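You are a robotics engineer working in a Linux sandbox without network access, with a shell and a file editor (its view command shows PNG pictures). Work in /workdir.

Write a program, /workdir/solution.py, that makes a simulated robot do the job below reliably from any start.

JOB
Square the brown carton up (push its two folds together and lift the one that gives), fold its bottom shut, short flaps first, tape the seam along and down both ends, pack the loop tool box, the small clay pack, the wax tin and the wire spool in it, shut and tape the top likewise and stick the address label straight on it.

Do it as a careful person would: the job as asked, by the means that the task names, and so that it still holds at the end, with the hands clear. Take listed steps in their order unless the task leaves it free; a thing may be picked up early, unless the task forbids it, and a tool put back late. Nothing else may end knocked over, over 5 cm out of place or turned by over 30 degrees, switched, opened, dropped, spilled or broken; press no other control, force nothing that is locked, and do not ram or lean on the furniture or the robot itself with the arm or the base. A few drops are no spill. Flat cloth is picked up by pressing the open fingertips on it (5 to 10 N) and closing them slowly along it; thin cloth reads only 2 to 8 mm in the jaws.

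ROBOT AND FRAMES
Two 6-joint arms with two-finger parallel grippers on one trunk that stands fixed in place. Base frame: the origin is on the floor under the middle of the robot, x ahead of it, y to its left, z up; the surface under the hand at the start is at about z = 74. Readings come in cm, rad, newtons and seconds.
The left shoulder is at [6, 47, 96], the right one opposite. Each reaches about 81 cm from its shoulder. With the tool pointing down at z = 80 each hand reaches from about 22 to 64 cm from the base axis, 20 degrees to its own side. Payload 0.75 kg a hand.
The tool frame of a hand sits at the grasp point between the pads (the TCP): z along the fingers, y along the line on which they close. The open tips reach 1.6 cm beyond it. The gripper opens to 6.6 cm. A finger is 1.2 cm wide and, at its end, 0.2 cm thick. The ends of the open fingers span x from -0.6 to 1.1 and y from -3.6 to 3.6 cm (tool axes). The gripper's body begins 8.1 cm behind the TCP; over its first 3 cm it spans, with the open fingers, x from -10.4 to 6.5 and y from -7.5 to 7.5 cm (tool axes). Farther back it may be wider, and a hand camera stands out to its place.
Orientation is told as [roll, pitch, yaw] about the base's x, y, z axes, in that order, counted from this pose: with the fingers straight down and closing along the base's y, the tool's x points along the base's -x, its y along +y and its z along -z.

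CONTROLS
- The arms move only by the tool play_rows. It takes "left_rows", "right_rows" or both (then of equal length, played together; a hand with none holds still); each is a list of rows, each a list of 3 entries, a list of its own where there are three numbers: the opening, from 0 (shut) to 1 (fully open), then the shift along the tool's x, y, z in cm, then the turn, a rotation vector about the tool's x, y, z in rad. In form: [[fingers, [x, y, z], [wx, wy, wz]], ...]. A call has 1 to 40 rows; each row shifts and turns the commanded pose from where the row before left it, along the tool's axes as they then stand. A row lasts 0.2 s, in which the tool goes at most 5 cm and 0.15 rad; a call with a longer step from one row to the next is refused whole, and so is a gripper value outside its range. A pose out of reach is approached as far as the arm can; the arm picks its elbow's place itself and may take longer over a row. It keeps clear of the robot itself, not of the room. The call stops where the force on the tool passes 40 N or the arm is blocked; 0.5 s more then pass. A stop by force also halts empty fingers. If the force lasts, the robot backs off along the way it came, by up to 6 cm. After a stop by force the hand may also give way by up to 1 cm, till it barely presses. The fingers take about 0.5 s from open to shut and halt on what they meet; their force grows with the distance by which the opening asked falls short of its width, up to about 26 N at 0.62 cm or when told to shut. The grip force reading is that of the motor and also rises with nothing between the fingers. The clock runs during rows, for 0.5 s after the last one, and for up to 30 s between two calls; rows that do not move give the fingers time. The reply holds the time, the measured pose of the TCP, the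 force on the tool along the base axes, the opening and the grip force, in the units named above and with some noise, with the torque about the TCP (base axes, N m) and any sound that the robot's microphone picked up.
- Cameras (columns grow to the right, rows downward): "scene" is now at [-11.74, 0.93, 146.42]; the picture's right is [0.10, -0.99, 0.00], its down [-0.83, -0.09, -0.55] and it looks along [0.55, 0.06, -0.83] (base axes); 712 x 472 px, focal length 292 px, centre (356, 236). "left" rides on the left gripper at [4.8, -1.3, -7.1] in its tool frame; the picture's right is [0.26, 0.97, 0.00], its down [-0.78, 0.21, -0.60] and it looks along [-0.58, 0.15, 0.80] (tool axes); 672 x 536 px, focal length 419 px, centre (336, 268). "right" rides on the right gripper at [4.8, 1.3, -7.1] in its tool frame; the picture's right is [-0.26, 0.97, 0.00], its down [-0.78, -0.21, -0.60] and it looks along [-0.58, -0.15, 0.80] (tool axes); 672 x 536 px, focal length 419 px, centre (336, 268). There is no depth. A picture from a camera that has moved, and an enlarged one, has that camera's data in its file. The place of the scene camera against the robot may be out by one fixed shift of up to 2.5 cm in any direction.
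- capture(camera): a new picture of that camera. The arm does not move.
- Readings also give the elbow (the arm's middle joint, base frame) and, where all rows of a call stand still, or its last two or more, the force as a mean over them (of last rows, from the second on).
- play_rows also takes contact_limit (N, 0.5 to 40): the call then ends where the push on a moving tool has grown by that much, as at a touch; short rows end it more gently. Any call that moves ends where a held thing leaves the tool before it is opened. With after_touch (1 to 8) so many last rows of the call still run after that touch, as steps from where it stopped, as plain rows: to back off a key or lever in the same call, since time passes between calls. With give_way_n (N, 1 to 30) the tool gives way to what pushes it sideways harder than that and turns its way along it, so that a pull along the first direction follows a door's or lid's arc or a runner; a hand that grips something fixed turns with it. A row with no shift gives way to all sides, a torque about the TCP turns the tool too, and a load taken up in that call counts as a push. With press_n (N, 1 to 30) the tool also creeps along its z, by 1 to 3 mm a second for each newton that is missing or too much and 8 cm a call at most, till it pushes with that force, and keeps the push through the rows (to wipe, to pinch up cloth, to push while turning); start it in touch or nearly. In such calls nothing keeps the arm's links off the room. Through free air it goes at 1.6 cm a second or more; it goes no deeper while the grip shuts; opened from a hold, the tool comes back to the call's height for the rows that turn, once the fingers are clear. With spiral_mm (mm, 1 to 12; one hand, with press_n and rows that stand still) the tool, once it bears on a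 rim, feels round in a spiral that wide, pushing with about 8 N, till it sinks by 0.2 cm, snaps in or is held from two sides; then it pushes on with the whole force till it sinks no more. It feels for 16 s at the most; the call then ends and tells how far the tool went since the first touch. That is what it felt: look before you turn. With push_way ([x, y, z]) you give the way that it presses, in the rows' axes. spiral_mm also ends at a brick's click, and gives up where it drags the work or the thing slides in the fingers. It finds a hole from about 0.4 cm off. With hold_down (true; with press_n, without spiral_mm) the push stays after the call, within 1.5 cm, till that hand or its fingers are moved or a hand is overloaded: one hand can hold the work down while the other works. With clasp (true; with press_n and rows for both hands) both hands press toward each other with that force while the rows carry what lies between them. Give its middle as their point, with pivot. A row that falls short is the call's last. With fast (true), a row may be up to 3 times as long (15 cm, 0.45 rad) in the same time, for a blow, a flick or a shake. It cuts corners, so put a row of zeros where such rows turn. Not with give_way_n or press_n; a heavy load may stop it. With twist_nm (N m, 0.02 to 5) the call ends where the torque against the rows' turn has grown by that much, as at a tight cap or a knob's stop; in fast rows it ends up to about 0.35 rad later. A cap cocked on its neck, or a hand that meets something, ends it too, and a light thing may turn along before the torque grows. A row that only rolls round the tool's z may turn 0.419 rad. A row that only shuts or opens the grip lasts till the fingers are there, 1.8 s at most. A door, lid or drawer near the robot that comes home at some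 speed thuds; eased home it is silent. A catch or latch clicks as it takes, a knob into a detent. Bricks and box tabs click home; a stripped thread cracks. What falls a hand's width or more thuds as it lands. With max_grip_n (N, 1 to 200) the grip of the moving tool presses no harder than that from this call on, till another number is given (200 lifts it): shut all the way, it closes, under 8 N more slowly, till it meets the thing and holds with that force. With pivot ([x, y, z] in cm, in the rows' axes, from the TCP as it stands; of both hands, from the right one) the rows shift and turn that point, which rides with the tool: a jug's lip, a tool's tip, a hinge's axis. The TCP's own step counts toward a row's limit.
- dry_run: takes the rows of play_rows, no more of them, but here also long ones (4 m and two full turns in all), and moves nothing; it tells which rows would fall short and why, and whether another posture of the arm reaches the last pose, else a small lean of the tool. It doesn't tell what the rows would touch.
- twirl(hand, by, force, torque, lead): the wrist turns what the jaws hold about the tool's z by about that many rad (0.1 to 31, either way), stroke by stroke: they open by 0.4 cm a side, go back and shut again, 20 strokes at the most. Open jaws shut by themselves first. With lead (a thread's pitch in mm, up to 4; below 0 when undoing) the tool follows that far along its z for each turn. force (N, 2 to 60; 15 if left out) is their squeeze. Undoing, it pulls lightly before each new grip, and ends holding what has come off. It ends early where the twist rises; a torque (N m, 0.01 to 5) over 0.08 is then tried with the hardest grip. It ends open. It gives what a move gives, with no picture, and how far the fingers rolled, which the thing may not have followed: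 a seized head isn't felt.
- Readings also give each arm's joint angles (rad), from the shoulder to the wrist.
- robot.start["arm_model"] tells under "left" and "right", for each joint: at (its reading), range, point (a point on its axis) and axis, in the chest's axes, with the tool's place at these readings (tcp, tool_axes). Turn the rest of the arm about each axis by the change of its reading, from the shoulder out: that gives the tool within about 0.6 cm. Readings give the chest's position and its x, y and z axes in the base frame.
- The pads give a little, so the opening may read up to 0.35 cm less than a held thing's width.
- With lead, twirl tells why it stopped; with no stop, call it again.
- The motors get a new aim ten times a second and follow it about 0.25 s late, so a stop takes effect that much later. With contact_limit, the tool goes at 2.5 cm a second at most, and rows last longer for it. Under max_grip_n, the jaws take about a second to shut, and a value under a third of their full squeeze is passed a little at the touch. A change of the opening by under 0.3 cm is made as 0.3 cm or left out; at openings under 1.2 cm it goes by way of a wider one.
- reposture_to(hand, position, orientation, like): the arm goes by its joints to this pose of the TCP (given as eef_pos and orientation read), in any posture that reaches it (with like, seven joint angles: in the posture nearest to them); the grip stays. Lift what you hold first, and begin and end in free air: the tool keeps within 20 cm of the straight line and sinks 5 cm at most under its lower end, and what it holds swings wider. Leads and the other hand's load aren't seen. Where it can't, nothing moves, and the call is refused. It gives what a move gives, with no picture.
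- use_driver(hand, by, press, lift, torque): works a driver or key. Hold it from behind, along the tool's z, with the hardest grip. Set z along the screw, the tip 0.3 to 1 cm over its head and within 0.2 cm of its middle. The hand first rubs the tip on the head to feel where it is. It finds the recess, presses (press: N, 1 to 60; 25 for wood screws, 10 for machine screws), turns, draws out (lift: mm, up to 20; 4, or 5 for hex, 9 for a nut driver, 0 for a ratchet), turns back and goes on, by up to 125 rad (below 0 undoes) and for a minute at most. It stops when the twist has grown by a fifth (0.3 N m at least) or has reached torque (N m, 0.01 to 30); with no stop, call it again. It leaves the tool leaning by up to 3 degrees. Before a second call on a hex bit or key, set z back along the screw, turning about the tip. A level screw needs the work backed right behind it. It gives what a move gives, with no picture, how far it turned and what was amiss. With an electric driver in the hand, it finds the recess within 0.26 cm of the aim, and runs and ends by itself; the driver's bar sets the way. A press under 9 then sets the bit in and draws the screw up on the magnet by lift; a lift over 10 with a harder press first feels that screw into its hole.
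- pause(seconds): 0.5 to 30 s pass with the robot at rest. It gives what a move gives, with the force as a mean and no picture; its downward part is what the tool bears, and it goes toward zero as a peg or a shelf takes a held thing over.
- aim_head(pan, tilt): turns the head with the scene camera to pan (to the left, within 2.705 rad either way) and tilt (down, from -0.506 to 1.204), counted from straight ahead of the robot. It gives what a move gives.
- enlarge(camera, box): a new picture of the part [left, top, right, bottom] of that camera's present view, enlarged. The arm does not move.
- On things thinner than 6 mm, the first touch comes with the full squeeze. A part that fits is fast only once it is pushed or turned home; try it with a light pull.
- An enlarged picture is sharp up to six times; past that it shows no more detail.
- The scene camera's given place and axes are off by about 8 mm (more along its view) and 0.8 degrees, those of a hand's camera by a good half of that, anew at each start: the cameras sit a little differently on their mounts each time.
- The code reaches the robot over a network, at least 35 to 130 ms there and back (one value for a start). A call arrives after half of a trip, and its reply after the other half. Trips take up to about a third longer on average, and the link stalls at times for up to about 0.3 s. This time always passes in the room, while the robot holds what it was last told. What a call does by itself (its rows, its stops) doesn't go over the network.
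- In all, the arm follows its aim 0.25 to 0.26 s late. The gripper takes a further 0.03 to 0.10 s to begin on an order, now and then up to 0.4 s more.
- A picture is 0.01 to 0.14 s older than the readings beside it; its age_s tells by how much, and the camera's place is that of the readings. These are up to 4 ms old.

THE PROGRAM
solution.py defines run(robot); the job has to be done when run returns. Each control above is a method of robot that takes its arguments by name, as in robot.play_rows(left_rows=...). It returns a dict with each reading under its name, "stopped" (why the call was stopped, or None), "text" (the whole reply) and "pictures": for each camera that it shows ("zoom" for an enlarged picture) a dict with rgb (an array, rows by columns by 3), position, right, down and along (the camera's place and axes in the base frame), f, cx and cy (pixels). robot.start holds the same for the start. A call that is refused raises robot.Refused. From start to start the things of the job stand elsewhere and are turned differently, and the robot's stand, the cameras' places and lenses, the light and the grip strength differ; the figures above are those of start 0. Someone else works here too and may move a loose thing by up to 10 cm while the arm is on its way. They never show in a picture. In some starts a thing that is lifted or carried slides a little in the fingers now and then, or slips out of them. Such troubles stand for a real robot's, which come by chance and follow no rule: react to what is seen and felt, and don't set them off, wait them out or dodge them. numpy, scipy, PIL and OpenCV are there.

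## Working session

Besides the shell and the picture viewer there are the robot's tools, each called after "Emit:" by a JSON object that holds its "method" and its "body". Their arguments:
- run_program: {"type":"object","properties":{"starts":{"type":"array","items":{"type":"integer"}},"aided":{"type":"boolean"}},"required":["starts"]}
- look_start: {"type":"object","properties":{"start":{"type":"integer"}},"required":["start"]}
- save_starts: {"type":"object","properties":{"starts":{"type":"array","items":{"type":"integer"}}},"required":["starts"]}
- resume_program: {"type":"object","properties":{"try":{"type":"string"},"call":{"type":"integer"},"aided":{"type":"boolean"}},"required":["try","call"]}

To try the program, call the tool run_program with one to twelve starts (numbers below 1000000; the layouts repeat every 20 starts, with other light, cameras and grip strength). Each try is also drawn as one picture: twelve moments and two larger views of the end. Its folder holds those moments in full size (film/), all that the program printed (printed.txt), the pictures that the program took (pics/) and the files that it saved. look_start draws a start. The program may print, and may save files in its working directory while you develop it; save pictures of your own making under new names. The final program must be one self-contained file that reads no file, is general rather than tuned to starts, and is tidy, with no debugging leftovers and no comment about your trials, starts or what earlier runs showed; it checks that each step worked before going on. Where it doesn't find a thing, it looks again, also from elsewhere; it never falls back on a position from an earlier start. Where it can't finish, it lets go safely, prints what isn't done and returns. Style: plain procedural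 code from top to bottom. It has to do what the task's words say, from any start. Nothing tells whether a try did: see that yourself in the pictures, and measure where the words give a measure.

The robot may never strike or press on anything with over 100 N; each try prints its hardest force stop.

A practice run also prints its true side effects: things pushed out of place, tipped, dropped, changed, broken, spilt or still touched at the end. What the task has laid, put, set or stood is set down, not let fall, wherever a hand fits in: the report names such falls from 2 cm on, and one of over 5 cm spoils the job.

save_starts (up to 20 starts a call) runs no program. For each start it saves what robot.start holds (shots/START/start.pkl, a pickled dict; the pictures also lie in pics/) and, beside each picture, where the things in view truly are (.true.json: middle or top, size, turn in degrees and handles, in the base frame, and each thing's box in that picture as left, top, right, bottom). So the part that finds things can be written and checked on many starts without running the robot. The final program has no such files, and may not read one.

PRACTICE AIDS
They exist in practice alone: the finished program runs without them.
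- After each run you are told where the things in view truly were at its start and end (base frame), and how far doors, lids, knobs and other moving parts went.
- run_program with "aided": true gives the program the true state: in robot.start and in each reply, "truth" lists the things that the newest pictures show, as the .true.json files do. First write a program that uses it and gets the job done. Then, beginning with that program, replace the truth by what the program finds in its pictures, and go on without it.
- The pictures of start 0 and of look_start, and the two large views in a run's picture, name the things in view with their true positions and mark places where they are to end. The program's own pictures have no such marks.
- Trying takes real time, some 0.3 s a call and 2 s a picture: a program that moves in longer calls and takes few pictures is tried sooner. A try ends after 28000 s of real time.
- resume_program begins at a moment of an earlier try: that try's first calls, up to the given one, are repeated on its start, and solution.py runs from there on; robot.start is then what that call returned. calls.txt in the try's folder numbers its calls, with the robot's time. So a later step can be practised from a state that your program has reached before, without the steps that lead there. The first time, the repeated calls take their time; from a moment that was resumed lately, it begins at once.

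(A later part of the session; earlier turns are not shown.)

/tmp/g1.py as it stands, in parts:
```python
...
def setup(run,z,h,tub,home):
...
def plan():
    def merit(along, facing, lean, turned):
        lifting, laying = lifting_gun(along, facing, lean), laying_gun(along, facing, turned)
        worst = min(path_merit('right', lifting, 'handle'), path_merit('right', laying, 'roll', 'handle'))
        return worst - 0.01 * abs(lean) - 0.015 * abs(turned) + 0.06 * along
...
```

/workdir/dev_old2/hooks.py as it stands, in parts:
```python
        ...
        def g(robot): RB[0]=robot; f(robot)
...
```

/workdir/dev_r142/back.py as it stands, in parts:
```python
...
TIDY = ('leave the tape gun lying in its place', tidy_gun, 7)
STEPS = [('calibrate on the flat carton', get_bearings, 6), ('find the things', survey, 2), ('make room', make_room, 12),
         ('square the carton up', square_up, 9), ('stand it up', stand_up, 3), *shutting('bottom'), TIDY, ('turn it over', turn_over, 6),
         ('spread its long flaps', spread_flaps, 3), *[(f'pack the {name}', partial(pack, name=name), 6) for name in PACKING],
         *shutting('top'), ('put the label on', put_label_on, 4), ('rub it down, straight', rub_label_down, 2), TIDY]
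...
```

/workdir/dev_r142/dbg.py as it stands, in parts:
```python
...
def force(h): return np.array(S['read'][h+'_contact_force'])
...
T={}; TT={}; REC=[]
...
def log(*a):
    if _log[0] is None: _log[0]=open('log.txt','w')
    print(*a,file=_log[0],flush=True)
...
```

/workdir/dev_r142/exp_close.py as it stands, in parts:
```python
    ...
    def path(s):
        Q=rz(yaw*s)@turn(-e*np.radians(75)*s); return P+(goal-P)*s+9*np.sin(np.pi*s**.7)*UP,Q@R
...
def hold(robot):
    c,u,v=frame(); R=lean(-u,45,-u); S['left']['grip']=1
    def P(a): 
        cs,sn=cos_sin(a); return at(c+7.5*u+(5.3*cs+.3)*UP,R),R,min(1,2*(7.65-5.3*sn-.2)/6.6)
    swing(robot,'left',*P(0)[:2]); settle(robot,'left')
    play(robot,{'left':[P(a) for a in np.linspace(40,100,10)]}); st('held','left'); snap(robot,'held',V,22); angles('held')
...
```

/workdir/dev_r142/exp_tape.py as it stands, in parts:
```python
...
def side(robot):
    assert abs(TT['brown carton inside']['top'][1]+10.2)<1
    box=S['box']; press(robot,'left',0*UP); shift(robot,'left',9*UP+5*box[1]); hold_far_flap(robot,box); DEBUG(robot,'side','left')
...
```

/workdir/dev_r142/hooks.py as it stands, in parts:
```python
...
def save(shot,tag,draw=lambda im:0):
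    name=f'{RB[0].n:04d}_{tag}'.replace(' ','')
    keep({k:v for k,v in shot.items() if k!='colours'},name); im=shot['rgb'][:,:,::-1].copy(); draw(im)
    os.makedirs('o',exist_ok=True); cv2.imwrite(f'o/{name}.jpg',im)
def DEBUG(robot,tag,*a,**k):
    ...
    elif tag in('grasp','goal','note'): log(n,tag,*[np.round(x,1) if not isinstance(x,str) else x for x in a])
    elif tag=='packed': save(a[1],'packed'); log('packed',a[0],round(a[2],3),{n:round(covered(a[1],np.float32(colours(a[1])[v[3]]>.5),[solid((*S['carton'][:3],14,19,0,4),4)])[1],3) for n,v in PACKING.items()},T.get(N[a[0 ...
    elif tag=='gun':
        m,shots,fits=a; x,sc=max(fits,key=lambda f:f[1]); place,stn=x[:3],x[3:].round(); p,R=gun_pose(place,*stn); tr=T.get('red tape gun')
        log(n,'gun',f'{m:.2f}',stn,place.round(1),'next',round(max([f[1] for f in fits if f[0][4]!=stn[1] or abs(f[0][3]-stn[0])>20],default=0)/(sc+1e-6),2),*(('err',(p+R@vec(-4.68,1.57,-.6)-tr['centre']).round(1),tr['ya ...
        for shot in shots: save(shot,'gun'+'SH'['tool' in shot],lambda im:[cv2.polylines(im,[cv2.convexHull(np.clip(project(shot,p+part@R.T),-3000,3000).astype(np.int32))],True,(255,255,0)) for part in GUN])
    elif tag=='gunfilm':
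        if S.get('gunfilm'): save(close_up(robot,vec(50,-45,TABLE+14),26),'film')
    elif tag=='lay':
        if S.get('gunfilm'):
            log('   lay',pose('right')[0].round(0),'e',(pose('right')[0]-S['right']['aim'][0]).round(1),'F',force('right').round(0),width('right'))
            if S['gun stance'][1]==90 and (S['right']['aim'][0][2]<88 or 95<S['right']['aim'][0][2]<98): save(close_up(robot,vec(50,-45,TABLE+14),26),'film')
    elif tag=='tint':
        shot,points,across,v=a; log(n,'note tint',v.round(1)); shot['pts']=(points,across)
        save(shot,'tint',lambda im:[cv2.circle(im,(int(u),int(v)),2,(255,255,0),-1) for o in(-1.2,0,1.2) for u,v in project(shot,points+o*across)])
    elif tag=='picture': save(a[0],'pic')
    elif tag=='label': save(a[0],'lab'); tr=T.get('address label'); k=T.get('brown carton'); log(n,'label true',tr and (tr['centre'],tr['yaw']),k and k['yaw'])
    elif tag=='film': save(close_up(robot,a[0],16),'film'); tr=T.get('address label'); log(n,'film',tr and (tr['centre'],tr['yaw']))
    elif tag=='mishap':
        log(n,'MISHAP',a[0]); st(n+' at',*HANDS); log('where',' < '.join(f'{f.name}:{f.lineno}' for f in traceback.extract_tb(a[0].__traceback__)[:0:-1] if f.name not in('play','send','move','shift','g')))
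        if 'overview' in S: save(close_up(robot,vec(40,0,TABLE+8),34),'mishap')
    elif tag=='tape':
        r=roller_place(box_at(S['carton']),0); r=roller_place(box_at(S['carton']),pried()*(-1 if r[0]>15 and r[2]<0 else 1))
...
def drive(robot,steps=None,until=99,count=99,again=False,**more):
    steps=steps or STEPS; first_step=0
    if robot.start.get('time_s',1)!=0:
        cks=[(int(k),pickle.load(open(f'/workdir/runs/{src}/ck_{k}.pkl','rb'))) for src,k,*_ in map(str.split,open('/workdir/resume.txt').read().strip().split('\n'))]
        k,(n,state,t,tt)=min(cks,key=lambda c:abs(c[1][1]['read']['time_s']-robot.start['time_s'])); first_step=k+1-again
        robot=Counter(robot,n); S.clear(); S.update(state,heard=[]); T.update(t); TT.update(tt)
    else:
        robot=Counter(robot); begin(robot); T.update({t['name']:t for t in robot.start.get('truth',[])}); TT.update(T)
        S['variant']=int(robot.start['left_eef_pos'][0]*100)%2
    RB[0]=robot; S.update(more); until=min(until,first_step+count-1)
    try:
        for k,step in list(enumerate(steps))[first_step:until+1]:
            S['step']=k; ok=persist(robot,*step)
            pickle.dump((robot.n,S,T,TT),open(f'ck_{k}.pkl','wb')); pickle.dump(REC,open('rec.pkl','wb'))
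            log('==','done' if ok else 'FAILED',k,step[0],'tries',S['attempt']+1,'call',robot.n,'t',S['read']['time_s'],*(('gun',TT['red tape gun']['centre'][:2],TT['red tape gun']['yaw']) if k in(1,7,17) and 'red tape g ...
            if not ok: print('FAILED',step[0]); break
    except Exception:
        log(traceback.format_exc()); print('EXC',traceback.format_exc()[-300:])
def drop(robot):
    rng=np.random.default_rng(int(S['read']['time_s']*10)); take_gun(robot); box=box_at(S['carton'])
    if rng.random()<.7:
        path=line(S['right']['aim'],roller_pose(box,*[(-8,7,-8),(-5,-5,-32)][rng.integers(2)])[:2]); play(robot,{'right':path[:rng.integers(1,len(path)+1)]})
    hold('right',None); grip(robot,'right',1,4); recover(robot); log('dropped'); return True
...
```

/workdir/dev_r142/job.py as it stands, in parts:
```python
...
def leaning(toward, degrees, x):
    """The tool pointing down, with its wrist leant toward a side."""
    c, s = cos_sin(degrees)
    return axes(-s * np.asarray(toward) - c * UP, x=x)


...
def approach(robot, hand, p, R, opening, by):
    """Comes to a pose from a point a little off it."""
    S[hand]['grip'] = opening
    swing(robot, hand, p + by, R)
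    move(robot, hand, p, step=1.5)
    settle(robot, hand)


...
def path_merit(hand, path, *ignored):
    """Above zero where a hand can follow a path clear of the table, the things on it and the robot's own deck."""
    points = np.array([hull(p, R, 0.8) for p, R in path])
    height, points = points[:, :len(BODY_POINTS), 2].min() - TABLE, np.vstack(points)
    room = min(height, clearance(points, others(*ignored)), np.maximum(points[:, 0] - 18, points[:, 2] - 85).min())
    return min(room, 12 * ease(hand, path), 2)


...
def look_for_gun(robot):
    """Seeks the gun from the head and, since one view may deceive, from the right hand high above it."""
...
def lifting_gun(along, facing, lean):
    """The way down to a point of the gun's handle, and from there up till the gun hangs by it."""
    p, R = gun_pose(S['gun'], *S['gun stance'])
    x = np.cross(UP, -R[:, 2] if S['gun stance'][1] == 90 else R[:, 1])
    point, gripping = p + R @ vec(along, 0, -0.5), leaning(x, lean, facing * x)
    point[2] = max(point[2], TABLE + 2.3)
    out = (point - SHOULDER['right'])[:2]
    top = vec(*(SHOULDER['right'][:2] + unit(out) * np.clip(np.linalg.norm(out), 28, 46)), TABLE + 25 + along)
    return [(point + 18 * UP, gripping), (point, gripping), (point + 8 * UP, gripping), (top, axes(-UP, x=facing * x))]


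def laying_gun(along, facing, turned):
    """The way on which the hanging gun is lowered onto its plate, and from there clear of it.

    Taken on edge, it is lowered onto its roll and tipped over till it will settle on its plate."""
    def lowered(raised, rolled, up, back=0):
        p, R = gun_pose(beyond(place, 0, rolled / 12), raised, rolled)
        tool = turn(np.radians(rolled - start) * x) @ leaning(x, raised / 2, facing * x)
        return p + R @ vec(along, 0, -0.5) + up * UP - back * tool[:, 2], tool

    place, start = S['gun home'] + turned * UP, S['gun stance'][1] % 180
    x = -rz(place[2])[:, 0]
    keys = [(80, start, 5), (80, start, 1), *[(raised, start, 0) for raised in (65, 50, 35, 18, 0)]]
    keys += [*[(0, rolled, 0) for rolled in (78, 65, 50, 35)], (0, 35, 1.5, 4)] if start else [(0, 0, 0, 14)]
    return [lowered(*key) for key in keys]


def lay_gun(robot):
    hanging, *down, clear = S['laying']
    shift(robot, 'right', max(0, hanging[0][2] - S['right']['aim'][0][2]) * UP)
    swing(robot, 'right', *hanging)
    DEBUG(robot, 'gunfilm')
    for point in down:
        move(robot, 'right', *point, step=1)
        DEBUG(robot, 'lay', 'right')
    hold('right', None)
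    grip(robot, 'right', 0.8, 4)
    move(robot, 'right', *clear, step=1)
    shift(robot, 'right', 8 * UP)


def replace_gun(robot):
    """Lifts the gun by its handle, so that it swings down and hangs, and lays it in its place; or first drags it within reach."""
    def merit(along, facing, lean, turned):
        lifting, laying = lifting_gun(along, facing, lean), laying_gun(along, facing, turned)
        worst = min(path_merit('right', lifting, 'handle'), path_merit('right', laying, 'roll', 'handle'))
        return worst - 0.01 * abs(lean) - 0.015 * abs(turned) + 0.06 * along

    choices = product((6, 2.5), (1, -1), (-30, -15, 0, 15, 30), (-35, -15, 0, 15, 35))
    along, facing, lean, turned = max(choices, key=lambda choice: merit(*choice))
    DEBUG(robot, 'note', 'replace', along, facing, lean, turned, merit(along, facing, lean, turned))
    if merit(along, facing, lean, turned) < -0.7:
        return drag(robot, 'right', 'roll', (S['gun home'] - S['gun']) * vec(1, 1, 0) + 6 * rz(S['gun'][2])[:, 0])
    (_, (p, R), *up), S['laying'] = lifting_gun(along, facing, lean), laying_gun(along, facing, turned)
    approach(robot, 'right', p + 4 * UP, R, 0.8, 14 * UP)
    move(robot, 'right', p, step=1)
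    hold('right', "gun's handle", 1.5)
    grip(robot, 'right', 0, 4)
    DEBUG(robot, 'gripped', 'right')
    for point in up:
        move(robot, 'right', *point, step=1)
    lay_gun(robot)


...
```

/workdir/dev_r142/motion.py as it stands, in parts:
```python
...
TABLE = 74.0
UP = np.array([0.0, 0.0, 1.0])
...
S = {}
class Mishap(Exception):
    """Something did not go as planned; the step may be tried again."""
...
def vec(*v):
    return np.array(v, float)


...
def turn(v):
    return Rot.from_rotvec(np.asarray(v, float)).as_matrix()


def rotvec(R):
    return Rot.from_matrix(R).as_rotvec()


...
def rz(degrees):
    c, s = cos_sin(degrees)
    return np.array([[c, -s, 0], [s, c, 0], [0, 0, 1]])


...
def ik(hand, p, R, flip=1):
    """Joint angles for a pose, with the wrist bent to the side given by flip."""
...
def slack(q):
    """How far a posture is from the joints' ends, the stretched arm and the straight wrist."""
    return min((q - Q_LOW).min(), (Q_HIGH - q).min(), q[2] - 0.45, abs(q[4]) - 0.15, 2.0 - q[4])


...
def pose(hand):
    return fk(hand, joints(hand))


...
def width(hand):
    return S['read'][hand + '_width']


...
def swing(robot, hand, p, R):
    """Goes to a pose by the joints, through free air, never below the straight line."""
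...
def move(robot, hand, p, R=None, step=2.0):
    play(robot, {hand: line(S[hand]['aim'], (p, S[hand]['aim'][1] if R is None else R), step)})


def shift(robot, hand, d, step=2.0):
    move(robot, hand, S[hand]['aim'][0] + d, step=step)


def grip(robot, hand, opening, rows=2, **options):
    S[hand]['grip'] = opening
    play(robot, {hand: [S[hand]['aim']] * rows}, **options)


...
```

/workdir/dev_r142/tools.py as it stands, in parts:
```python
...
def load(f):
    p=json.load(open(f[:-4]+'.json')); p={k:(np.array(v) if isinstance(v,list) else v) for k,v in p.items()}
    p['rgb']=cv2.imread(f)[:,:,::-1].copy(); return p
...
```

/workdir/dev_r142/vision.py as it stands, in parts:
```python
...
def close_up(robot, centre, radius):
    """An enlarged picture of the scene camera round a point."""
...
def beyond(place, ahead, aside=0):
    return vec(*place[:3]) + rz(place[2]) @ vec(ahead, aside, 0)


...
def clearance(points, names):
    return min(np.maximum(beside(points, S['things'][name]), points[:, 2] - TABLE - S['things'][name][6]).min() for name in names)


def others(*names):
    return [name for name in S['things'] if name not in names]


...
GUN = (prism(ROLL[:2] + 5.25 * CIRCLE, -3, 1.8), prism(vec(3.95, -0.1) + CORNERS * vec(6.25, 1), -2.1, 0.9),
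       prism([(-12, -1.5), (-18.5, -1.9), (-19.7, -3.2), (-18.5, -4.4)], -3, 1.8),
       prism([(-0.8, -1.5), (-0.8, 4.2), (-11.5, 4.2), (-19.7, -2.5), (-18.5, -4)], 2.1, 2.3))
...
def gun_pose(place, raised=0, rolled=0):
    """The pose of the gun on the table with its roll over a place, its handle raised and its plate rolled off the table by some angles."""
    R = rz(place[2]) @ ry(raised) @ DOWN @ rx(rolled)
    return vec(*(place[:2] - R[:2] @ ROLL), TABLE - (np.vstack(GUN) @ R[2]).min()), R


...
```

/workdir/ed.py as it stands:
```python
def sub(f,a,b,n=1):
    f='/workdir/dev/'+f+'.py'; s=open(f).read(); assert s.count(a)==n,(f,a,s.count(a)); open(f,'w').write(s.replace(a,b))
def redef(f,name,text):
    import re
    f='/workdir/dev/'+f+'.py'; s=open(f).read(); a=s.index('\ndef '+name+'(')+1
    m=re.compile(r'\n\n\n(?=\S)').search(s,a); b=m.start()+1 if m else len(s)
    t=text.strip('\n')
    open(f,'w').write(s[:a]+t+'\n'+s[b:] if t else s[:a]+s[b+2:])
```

```bash
cd /workdir && cat ed.py && python3 - <<'E'
from ed import *
sub('job',"TABLE + 25 + along)","TABLE + 30 + along)")
redef('job','laying_gun','''def laying_gun(along, facing, turned):
    """The way on which the hanging gun is lowered onto its plate, and from there clear of it.

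    The pads' friction holds it askew, so the hand first rocks to bring its nose to the right side.
    Taken on edge, it is lowered onto its roll and tipped over till it will settle on its plate."""
    def lowered(raised, rolled, up, lean, back=0):
        p, R = gun_pose(beyond(place, 0, rolled / 12), raised, rolled)
        tool = turn(np.radians(rolled - start) * x) @ leaning(x, lean, facing * x)
        return p + R @ vec(along, 0, -0.5) + up * UP - back * tool[:, 2], tool

    place, start = S['gun home'] + turned * UP, S['gun stance'][1] % 180
    x = -rz(place[2])[:, 0]
    keys = [(60, start, 10, 0), (60, start, 6, -18), (70, start, 5, 15), (80, start, 4, 40), (80, start, 1, 40)]
    keys += [(raised, start, 0, raised / 2) for raised in (65, 50, 35, 18, 0)]
    keys += [*[(0, rolled, 0, 0) for rolled in (78, 65, 50, 35)], (0, 35, 1.5, 0, 4)] if start else [(0, 0, 0, 0, 14)]
    return [lowered(*key) for key in keys]
''')
E
cat > /tmp/g2.py <<'E'
exec(open('/tmp/g1.py').read().split("if __name__=='__main__':\n  setup")[0])
setup('142_start255','413_zoom','416_right',(45,-67),(46.5,-47,5))
for home in ((46.5,-47,5),(50,-50,-10),(52,-44,10),(44,-44,0)):
  for st in ((0,180),(-21,90)):
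    S['gun home']=vec(*home); S['gun stance']=st
    for a in (6,3.5):
      la=laying_gun(a,1,0)
      print(home,st,a,[round(slack(ik('right',*k)),2) for k in la],round(path_merit('right',la,'roll','handle'),2))
S['gun home']=vec(46.5,-47,5); S['gun stance']=(0,180)
for p,R in lifting_gun(6,1,0)+laying_gun(6,1,0): print(p,R[:,2],ik('right',p,R))
E
python3 /tmp/g2.py; grep -h "find the things" runs/13[348]*/log.txt | grep -o "gun .*"
```

```text
def sub(f,a,b,n=1):
    f='/workdir/dev/'+f+'.py'; s=open(f).read(); assert s.count(a)==n,(f,a,s.count(a)); open(f,'w').write(s.replace(a,b))
def redef(f,name,text):
    import re
    f='/workdir/dev/'+f+'.py'; s=open(f).read(); a=s.index('\ndef '+name+'(')+1
    m=re.compile(r'\n\n\n(?=\S)').search(s,a); b=m.start()+1 if m else len(s)
    t=text.strip('\n')
    open(f,'w').write(s[:a]+t+'\n'+s[b:] if t else s[:a]+s[b+2:])
True [ 31.  -46.8 115.9] (np.float64(0.0), np.float64(180.0)) (np.float64(38.90625633739144), np.float64(-56.863536015037354), np.float64(115.875), 12.5, 2, 0, 4.4)
(46.5, -47, 5) (0, 180) 6 [np.float64(0.39), np.float64(0.2), np.float64(0.79), np.float64(0.51), np.float64(0.4), np.float64(0.5), np.float64(0.57), np.float64(0.55), np.float64(0.45), np.float64(0.31), np.float64(0.82)] 2
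(46.5, -47, 5) (0, 180) 3.5 [np.float64(0.45), np.float64(0.25), np.float64(0.87), np.float64(0.42), np.float64(0.31), np.float64(0.41), np.float64(0.48), np.float64(0.49), np.float64(0.43), np.float64(0.36), np.float64(0.87)] 2
(46.5, -47, 5) (-21, 90) 6 [np.float64(0.47), np.float64(0.26), np.float64(0.85), np.float64(0.45), np.float64(0.34), np.float64(0.4), np.float64(0.41), np.float64(0.48), np.float64(0.51), np.float64(0.51), np.float64(0.54), np.float64(0.67), np.float64(0.78), np.float64(0.71), np.float64(0.62)] 2
(46.5, -47, 5) (-21, 90) 3.5 [np.float64(0.53), np.float64(0.31), np.float64(0.92), np.float64(0.36), np.float64(0.26), np.float64(0.31), np.float64(0.34), np.float64(0.43), np.float64(0.49), np.float64(0.53), np.float64(0.57), np.float64(0.69), np.float64(0.86), np.float64(0.68), np.float64(0.61)] 1.58
(50, -50, -10) (0, 180) 6 [np.float64(0.37), np.float64(0.15), np.float64(0.79), np.float64(0.47), np.float64(0.37), np.float64(0.47), np.float64(0.54), np.float64(0.53), np.float64(0.46), np.float64(0.36), np.float64(0.87)] 1.86
(50, -50, -10) (0, 180) 3.5 [np.float64(0.43), np.float64(0.21), np.float64(0.86), np.float64(0.39), np.float64(0.28), np.float64(0.39), np.float64(0.47), np.float64(0.48), np.float64(0.45), np.float64(0.41), np.float64(0.89)] 2
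(50, -50, -10) (-21, 90) 6 [np.float64(0.42), np.float64(0.18), np.float64(0.81), np.float64(0.52), np.float64(0.43), np.float64(0.47), np.float64(0.47), np.float64(0.53), np.float64(0.56), np.float64(0.58), np.float64(0.53), np.float64(0.6), np.float64(0.78), np.float64(0.72), np.float64(0.74)] 0.86
(50, -50, -10) (-21, 90) 3.5 [np.float64(0.48), np.float64(0.22), np.float64(0.87), np.float64(0.45), np.float64(0.36), np.float64(0.4), np.float64(0.42), np.float64(0.49), np.float64(0.56), np.float64(0.61), np.float64(0.57), np.float64(0.63), np.float64(0.8), np.float64(0.69), np.float64(0.73)] 0.86
(52, -44, 10) (0, 180) 6 [np.float64(0.35), np.float64(0.12), np.float64(0.77), np.float64(0.5), np.float64(0.41), np.float64(0.5), np.float64(0.56), np.float64(0.56), np.float64(0.49), np.float64(0.42), np.float64(0.89)] 1.38
(52, -44, 10) (0, 180) 3.5 [np.float64(0.41), np.float64(0.16), np.float64(0.84), np.float64(0.42), np.float64(0.33), np.float64(0.42), np.float64(0.5), np.float64(0.51), np.float64(0.49), np.float64(0.47), np.float64(0.91)] 1.94
(52, -44, 10) (-21, 90) 6 [np.float64(0.42), np.float64(0.16), np.float64(0.82), np.float64(0.45), np.float64(0.35), np.float64(0.4), np.float64(0.42), np.float64(0.5), np.float64(0.54), np.float64(0.57), np.float64(0.61), np.float64(0.74), np.float64(0.82), np.float64(0.63), np.float64(0.56)] -0.19
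(52, -44, 10) (-21, 90) 3.5 [np.float64(0.47), np.float64(0.2), np.float64(0.89), np.float64(0.37), np.float64(0.27), np.float64(0.33), np.float64(0.37), np.float64(0.46), np.float64(0.54), np.float64(0.61), np.float64(0.65), np.float64(0.77), np.float64(0.77), np.float64(0.59), np.float64(0.54)] -0.19
(44, -44, 0) (0, 180) 6 [np.float64(0.39), np.float64(0.22), np.float64(0.8), np.float64(0.5), np.float64(0.38), np.float64(0.5), np.float64(0.57), np.float64(0.55), np.float64(0.43), np.float64(0.26), np.float64(0.72)] 2
(44, -44, 0) (0, 180) 3.5 [np.float64(0.47), np.float64(0.28), np.float64(0.88), np.float64(0.4), np.float64(0.29), np.float64(0.4), np.float64(0.48), np.float64(0.48), np.float64(0.4), np.float64(0.3), np.float64(0.8)] 2
(44, -44, 0) (-21, 90) 6 [np.float64(0.47), np.float64(0.28), np.float64(0.84), np.float64(0.52), np.float64(0.42), np.float64(0.46), np.float64(0.47), np.float64(0.52), np.float64(0.53), np.float64(0.5), np.float64(0.47), np.float64(0.56), np.float64(0.6), np.float64(0.69), np.float64(0.74)] 2
(44, -44, 0) (-21, 90) 3.5 [np.float64(0.54), np.float64(0.33), np.float64(0.92), np.float64(0.44), np.float64(0.34), np.float64(0.38), np.float64(0.39), np.float64(0.46), np.float64(0.5), np.float64(0.53), np.float64(0.49), np.float64(0.58), np.float64(0.69), np.float64(0.76), np.float64(0.73)] 2
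[ 35.  -61.   94.5] [ 0. -0. -1.] [-0.4 -0.   2.   0.   1.2  0.7]
[ 35.  -61.   76.5] [ 0. -0. -1.] [-0.4  0.4  2.2  0.   0.6  0.7]
[ 35.  -61.   84.5] [ 0. -0. -1.] [-0.4  0.1  2.2  0.   0.8  0.7]
[ 35. -61. 110.] [-0. -0. -1.] [-0.4 -0.1  1.6  0.   1.7  0.7]
[ 39.4 -50.2 107.7] [ 0.  0. -1.] [-0.1 -0.1  1.6  0.   1.6 -0.2]
[ 39.4 -50.2 103.7] [-0.3 -0.  -1. ] [-0.1  0.1  1.5 -0.   1.8 -0.2]
[ 41.7 -50.  104.1] [ 0.3  0.  -1. ] [-0.1 -0.2  1.8  0.1  1.2 -0.2]
[ 44.1 -49.8 103.8] [ 0.6  0.1 -0.8] [-0.2 -0.3  2.1  0.3  0.7 -0.4]
[ 44.1 -49.8 100.8] [ 0.6  0.1 -0.8] [-0.2 -0.3  2.2  0.3  0.6 -0.4]
[ 40.5 -50.1  98.5] [ 0.5  0.  -0.8] [-0.2 -0.3  2.3  0.2  0.7 -0.4]
[ 37.3 -50.4  95.5] [ 0.4  0.  -0.9] [-0.2 -0.3  2.3  0.2  0.7 -0.4]
[ 34.8 -50.6  91. ] [ 0.3  0.  -1. ] [-0.2 -0.3  2.4  0.1  0.7 -0.4]
[ 32.9 -50.8  84.6] [ 0.2  0.  -1. ] [-0.2 -0.1  2.5  0.1  0.6 -0.3]
[ 32.2 -50.9  76.8] [ 0.  0. -1.] [-0.1  0.2  2.4  0.   0.5 -0.2]
[ 32.2 -50.9  90.8] [ 0.  0. -1.] [-0.1 -0.2  2.3  0.   1.  -0.2]
```

```bash
cd /workdir && python3 - <<'E'
from ed import *
redef('job','lay_gun','''def lay_gun(robot):
    hanging, *down, clear = S['laying']
    shift(robot, 'right', max(0, hanging[0][2] - S['right']['aim'][0][2]) * UP)
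    swing(robot, 'right', *hanging)
    DEBUG(robot, 'lay', 'right')
    for p, R in down:
        move(robot, 'right', p, R, step=1)
        DEBUG(robot, 'lay', 'right')
        if np.linalg.norm(pose('right')[0] - p) > 2:
            raise Mishap('the tape gun does not tip over')
    hold('right', None)
    grip(robot, 'right', 0.8, 4)
    move(robot, 'right', *clear, step=1)
    shift(robot, 'right', 8 * UP)
''')
sub('job',"choices = product((6, 2.5),","choices = product((6, 3),")
sub('job',"- 0.015 * abs(turned) + 0.06 * along","- 0.015 * abs(turned) + 0.06 * along + 0.15 * facing")
sub('job',"""        move(robot, 'right', *point, step=1)
    lay_gun(robot)""","""        move(robot, 'right', *point, step=1)
    DEBUG(robot, 'lay', 'right')
    lay_gun(robot)""")
s=open('dev/hooks.py').read()
a=s.index("    elif tag=='lay':"); b=s.index("    elif tag=='tint':")
s=s[:a]+"""    elif tag=='lay':
        if S.get('gunfilm'):
            p,R=pose('right'); aim=S['right']['aim']; f=force('right'); seen=''
            if aim[0][2]>93:
                shot=close_up(robot,vec(46,-50,TABLE+12),28); save(shot,'film'); g=T.get('red tape gun'); seen=(g and g.get('tilt'),tubs())
            log(n,'  lay',p.round(0),'lean',round(np.degrees(np.arccos(-R[2,2]))),'e',(p-aim[0]).round(1),'er',round(np.degrees(np.linalg.norm(rotvec(R@aim[1].T)))),'F',f.round(0),width('right'),seen)
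"""+s[b:]
s+="""
def tubs(): return [np.round(t['centre'][:2],1).tolist() for m,t in TT.items() if 'slip' in m]
def toss(robot):
    keep_=S['carton'].copy(); S['carton'][:3]=33.5,-10.5,11
    try: return drop(robot)
    finally: S['carton']=keep_
def flip(robot):
    rng=np.random.default_rng(int(S['read']['time_s']*10)); look_for_gun(robot); home=S['gun home']; film=S.get('gunfilm'); S['gunfilm']=False
    try:
        for _ in range(400):
            S['gun home']=vec(rng.uniform(34,52),rng.uniform(-52,-38),rng.uniform(-180,180)); f=rng.choice([1,-1])
            lift,lay=lifting_gun(6,f,0),laying_gun(6,-f,0); p,R=gun_pose(S['gun home'],0,0); pts=p+np.vstack(GUN)@R.T
            if min(path_merit('right',lift,'handle'),path_merit('right',lay,'roll','handle'))>.8 and clearance(pts,others('roll','handle'))>4 and pts[:,0].min()>30 and pts[:,1].min()>-60: break
        else: log('no flip'); return True
        log('flip to',S['gun home'].round(),f); (_,(p,R),*up),S['laying']=lift,lay
    finally: S['gun home']=home
    approach(robot,'right',p+4*UP,R,.8,14*UP); move(robot,'right',p,step=1); hold('right',"gun's handle",1.5); grip(robot,'right',0,4)
    for point in up: move(robot,'right',*point,step=1)
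    lay_gun(robot); S['gunfilm']=film; return True
TOSS=('toss',toss,2); FLIP=('flip',flip,1)
"""
s=s.replace("if k in(1,7,17) and 'red tape gun' in TT else ())","if k>0 and 'red tape gun' in TT else ()),tubs()").replace("else ()),tubs())","else ()),tubs())")
open('dev/hooks.py','w').write(s)
E
grep -n "log('==" dev/hooks.py
cat > solution.py <<'E'
import sys; sys.path.insert(0,'/workdir/dev')
from hooks import *
def run(robot): drive(robot,STEPS[:3]+[FLIP,TIDY,TOSS,TIDY,FLIP,TIDY,TOSS,TIDY],gunfilm=True)
E
python3 -c "import solution"; python3 - <<'E'
import json,glob
t=json.load(open(sorted(glob.glob('/workdir/shots/255/pics/*scene.true.json')+glob.glob('/workdir/shots/255/*scene.true.json'))[0]))
for x in t if isinstance(t,list) else t.get('things',t): print(x['name'],x.get('centre'))
E
```

```text
68:            log('==','done' if ok else 'FAILED',k,step[0],'tries',S['attempt']+1,'call',robot.n,'t',S['read']['time_s'],*(('gun',TT['red tape gun']['centre'][:2],TT['red tape gun']['yaw']) if k>0 and 'red tape gun' in TT else ()),tubs())
brown carton [44.6, -11.6, 74.2]
loop tool box [38.7, 16.7, 75.2]
brown carton inside None
small clay pack [34.4, 29.3, 75.6]
wax tin [49.8, 26.8, 75.3]
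wire spool [38.2, 7.1, 75.7]
address label [55.6, 11.8, 81.5]
brown carton left bottom flap [36.5, -7.7, 74.8]
brown carton front bottom flap [35.9, -11.2, 74.2]
brown carton left wall [44.7, -8.1, 74.8]
brown carton back bottom flap [35.2, -26.1, 75.1]
brown carton back wall [43.9, -26.5, 75.1]
lid [41.0, 42.5, 84.6]
brown carton left top flap [52.9, -8.4, 74.8]
brown carton front top flap [53.2, -12.0, 74.2]
brown carton back top flap [52.5, -26.9, 75.1]
```

Emit:
{"method": "run_program", "body": {"starts": [255,242,244,120,121,123,126,127,129,131,133,138], "aided": true}}

```text
start 255: the program ran to its end; ended at 217 s after 123 calls; force stops 0; side effects: none; picture: runs/147_start255/film.png
truly, at the start (base frame, cm): brown carton middle [44.6, -11.6, 74.2], turned -93.0 degrees; loop tool box middle [38.7, 16.7, 75.2], turned -25.0 degrees; brown carton inside top [40.3, -11.4, 81.8], turned -93.0 degrees; small clay pack middle [34.4, 29.3, 75.6], turned -71.0 degrees; wax tin middle [49.8, 26.8, 75.3], turned -18.0 degrees; wire spool middle [38.2, 7.1, 75.7], turned -124.0 degrees; address label middle [55.6, 11.8, 81.5], turned -96.0 degrees; brown carton left bottom flap middle [36.5, -7.7, 74.8], turned to 0.0 degrees (shut 90.0, open 0.0); brown carton front bottom flap middle [35.9, -11.2, 74.2], turned to 0.0 degrees (shut 90.0, open 0.0); brown carton left wall middle [44.7, -8.1, 74.8], turned to 2.0 degrees (shut 90.0, open 0.0); brown carton back bottom flap middle [35.2, -26.1, 75.1], turned to 0.0 degrees (shut 90.0, open 0.0); brown carton back wall middle [43.9, -26.5, 75.1], turned to 178.0 degrees (shut 90.0, open 0.0); lid middle [41.0, 42.5, 84.6], turned -90.0 degrees; brown carton left top flap middle [52.9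, -8.4, 74.8], turned to 0.0 degrees (shut 90.0, open 0.0); brown carton front top flap middle [53.2, -12.0, 74.2], turned to 0.0 degrees (shut 90.0, open 0.0); brown carton back top flap middle [52.5, -26.9, 75.1], turned to 0.0 degrees (shut 90.0, open 0.0)
truly, at the end (base frame, cm): brown carton middle [44.6, -11.6, 74.2], turned -93.0 degrees; loop tool box middle [38.7, 16.7, 75.2], turned -25.0 degrees; brown carton inside top [40.3, -11.4, 81.8], turned -93.0 degrees; small clay pack middle [34.4, 29.3, 75.6], turned -71.0 degrees; wax tin middle [49.8, 26.8, 75.3], turned -18.0 degrees; wire spool middle [27.3, 23.5, 75.7], turned 156.0 degrees; address label middle [55.6, 11.8, 81.5], turned -96.0 degrees; lid middle [41.0, 42.5, 84.6], turned -90.0 degrees; lid middle [41.0, -72.0, 84.6], turned -90.0 degrees; shellac tub middle [41.0, 42.5, 79.4], turned -90.0 degrees; clay slip tub middle [41.0, -72.0, 79.4], turned -90.0 degrees; red tape gun middle [43.4, -48.3, 76.9], turned 5.0 degrees; brown carton right bottom flap middle [35.5, -29.7, 74.4], turned to -0.0 degrees (shut 90.0, open 0.0)
truly, parts that move: brown carton left bottom flap turns from 90 (shut) to 0 (open) degrees: 0 at the start, 0 to 0 on the way, 0 at the end; brown carton front bottom flap turns from 90 (shut) to 0 (open) degrees: 0 at the start, 0 to 0 on the way, 0 at the end; brown carton left wall turns from 90 (shut) to 0 (open) degrees: 2 at the start, 2 to 2 on the way, 2 at the end; brown carton back bottom flap turns from 90 (shut) to 0 (open) degrees: 0 at the start, 0 to 0 on the way, 0 at the end; brown carton back wall turns from 90 (shut) to 0 (open) degrees: 178 at the start, 178 to 178 on the way, 178 at the end; brown carton left top flap turns from 90 (shut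) to 0 (open) degrees: 0 at the start, 0 to 0 on the way, 0 at the end; brown carton front top flap turns from 90 (shut) to 0 (open) degrees: 0 at the start, 0 to 0 on the way, 0 at the end; brown carton back top flap turns from 90 (shut) to 0 (open) degrees: 0 at the start, 0 to 0 on the way, 0 at the end
EXC sist(robot,*step)
                    ~~~~~~~^^^^^^^^^^^^^
  File "/workdir/dev/back.py", line 243, in persist
    if step(robot):
       ~~~~^^^^^^^
  File "/workdir/dev/hooks.py", line 81, in toss
    keep_=S['carton'].copy(); S['carton'][:3]=33.5,-10.5,11
          ~^^^^^^^^^^
KeyError: 'carton'

start 242: the program ran to its end; ended at 293 s after 180 calls; force stops 0; side effects: none; picture: runs/147_start242/film.png
truly, at the start (base frame, cm): brown carton middle [50.0, -13.1, 74.2], turned -114.0 degrees; loop tool box middle [50.3, 21.0, 75.2], turned 1.0 degrees; brown carton inside top [46.1, -11.4, 81.8], turned -114.0 degrees; small clay pack middle [46.2, 11.0, 75.6], turned 69.0 degrees; wax tin middle [44.5, 29.7, 75.3], turned -152.0 degrees; wire spool middle [63.4, 33.4, 75.7], turned -176.0 degrees; address label middle [63.4, 15.1, 81.5], turned -78.0 degrees; brown carton back bottom flap middle [36.0, -23.3, 75.1], turned to 0.0 degrees (shut 90.0, open 0.0); brown carton front bottom flap middle [42.1, -9.6, 74.2], turned to 0.0 degrees (shut 90.0, open 0.0); brown carton left bottom flap middle [43.9, -6.5, 74.8], turned to 0.0 degrees (shut 90.0, open 0.0); brown carton back wall middle [43.9, -26.8, 75.1], turned to 178.0 degrees (shut 90.0, open 0.0); lid middle [51.0, 42.5, 84.6], turned -90.0 degrees; brown carton left wall middle [51.4, -9.9, 74.8], turned to 2.0 degrees (shut 90.0, open 0.0); shellac tub middle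 [51.0, 42.5, 79.4], turned -90.0 degrees; label feeder middle [66.0, 15.7, 77.7], turned -78.0 degrees; brown carton back top flap middle [51.8, -30.3, 75.1], turned to 0.0 degrees (shut 90.0, open 0.0)
truly, at the end (base frame, cm): loop tool box middle [50.0, 26.0, 75.2], turned -160.0 degrees; brown carton inside top [46.1, -11.4, 81.8], turned -114.0 degrees; small clay pack middle [36.2, 25.4, 75.6], turned -81.0 degrees; wax tin middle [44.6, 33.1, 75.3], turned -174.0 degrees; wire spool middle [63.4, 33.4, 75.7], turned -176.0 degrees; address label middle [63.4, 15.1, 81.5], turned -78.0 degrees; lid middle [51.0, 42.5, 84.6], turned -90.0 degrees; lid middle [51.0, -72.0, 84.6], turned -90.0 degrees; shellac tub middle [51.0, 42.5, 79.4], turned -90.0 degrees; clay slip tub middle [51.0, -72.0, 79.4], turned -90.0 degrees
truly, parts that move: brown carton back bottom flap turns from 90 (shut) to 0 (open) degrees: 0 at the start, 0 to 0 on the way, 0 at the end; brown carton front bottom flap turns from 90 (shut) to 0 (open) degrees: 0 at the start, 0 to 0 on the way, 0 at the end; brown carton left bottom flap turns from 90 (shut) to 0 (open) degrees: 0 at the start, 0 to 0 on the way, 0 at the end; brown carton back wall turns from 90 (shut) to 0 (open) degrees: 178 at the start, 178 to 178 on the way, 178 at the end; brown carton left wall turns from 90 (shut) to 0 (open) degrees: 2 at the start, 2 to 2 on the way, 2 at the end; brown carton back top flap turns from 90 (shut) to 0 (open) degrees: 0 at the start, 0 to 0 on the way, 0 at the end; brown carton front top flap turns from 90 (shut) to 0 (open) degrees: 0 at the start, 0 to 0 on the way, 0 at the end; brown carton left top flap turns from 90 (shut) to 0 (open) degrees: 0 at the start, 0 to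 0 on the way, 0 at the end
While trying to make room: the clay pack has been moved
EXC sist(robot,*step)
                    ~~~~~~~^^^^^^^^^^^^^
  File "/workdir/dev/back.py", line 243, in persist
    if step(robot):
       ~~~~^^^^^^^
  File "/workdir/dev/hooks.py", line 81, in toss
    keep_=S['carton'].copy(); S['carton'][:3]=33.5,-10.5,11
          ~^^^^^^^^^^
KeyError: 'carton'

start 244: the program ran to its end; ended at 249 s after 144 calls; force stops 0; side effects: none; picture: runs/147_start244/film.png
truly, at the start (base frame, cm): brown carton middle [36.7, -13.4, 74.2], turned -68.0 degrees; loop tool box middle [40.3, 20.0, 75.2], turned 6.0 degrees; brown carton inside top [32.8, -15.0, 81.8], turned -68.0 degrees; small clay pack middle [42.4, 32.2, 75.6], turned -3.0 degrees; wax tin middle [33.5, 11.7, 75.3], turned 110.0 degrees; wire spool middle [32.1, 27.7, 75.7], turned 2.0 degrees; address label middle [58.5, 19.2, 81.5], turned -104.0 degrees; lid middle [46.0, 42.5, 84.6], turned -90.0 degrees; shellac tub middle [46.0, 42.5, 79.4], turned -90.0 degrees; brown carton left bottom flap middle [27.8, -13.3, 74.8], turned to 0.0 degrees (shut 90.0, open 0.0); label feeder middle [61.0, 18.6, 77.7], turned -104.0 degrees; brown carton front bottom flap middle [28.7, -16.7, 74.2], turned to 0.0 degrees (shut 90.0, open 0.0); brown carton left wall middle [35.4, -10.2, 74.8], turned to 2.0 degrees (shut 90.0, open 0.0); brown carton left top flap middle [43.0, -7.1, 74.8], turned to 0.0 degrees (shut 90.0, open 0.0); brown carton front top flap middle [44.7, -10.2, 74.2], turned to 0.0 degrees (shut 90.0, open 0.0); brown carton back bottom flap middle [34.4, -30.6, 75.1], turned to 0.0 degrees (shut 90.0, open 0.0)
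truly, at the end (base frame, cm): brown carton middle [36.7, -13.4, 74.2], turned -68.0 degrees; loop tool box middle [40.3, 20.0, 75.2], turned 6.0 degrees; brown carton inside top [32.8, -15.0, 81.8], turned -68.0 degrees; small clay pack middle [32.3, 40.7, 75.6], turned 77.0 degrees; wax tin middle [47.7, 11.9, 75.3], turned 71.0 degrees; wire spool middle [32.1, 27.7, 75.7], turned 2.0 degrees; address label middle [58.5, 19.2, 81.5], turned -104.0 degrees; lid middle [46.0, 42.5, 84.6], turned -90.0 degrees; lid middle [46.0, -72.0, 84.6], turned -90.0 degrees; shellac tub middle [46.0, 42.5, 79.4], turned -90.0 degrees; clay slip tub middle [46.0, -72.0, 79.4], turned -90.0 degrees; red tape gun middle [48.4, -48.3, 76.9], turned 5.0 degrees; brown carton right bottom flap middle [36.1, -33.7, 74.4], turned to -0.0 degrees (shut 90.0, open 0.0); brown carton back bottom flap middle [34.4, -30.6, 75.1], turned to 0.0 degrees (shut 90.0, open 0.0)
truly, parts that move: brown carton left bottom flap turns from 90 (shut) to 0 (open) degrees: 0 at the start, 0 to 0 on the way, 0 at the end; brown carton front bottom flap turns from 90 (shut) to 0 (open) degrees: 0 at the start, 0 to 0 on the way, 0 at the end; brown carton left wall turns from 90 (shut) to 0 (open) degrees: 2 at the start, 2 to 2 on the way, 2 at the end; brown carton left top flap turns from 90 (shut) to 0 (open) degrees: 0 at the start, 0 to 0 on the way, 0 at the end; brown carton front top flap turns from 90 (shut) to 0 (open) degrees: 0 at the start, 0 to 0 on the way, 0 at the end; brown carton back bottom flap turns from 90 (shut) to 0 (open) degrees: 0 at the start, 0 to 0 on the way, 0 at the end; brown carton back wall turns from 90 (shut) to 0 (open) degrees: 178 at the start, 178 to 178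 on the way, 178 at the end; brown carton back top flap turns from 90 (shut) to 0 (open) degrees: 0 at the start, 0 to 0 on the way, 0 at the end
EXC sist(robot,*step)
                    ~~~~~~~^^^^^^^^^^^^^
  File "/workdir/dev/back.py", line 243, in persist
    if step(robot):
       ~~~~^^^^^^^
  File "/workdir/dev/hooks.py", line 81, in toss
    keep_=S['carton'].copy(); S['carton'][:3]=33.5,-10.5,11
          ~^^^^^^^^^^
KeyError: 'carton'

start 120: the program ran to its end; ended at 349 s after 182 calls; force stops 0; side effects: none; picture: runs/147_start120/film.png
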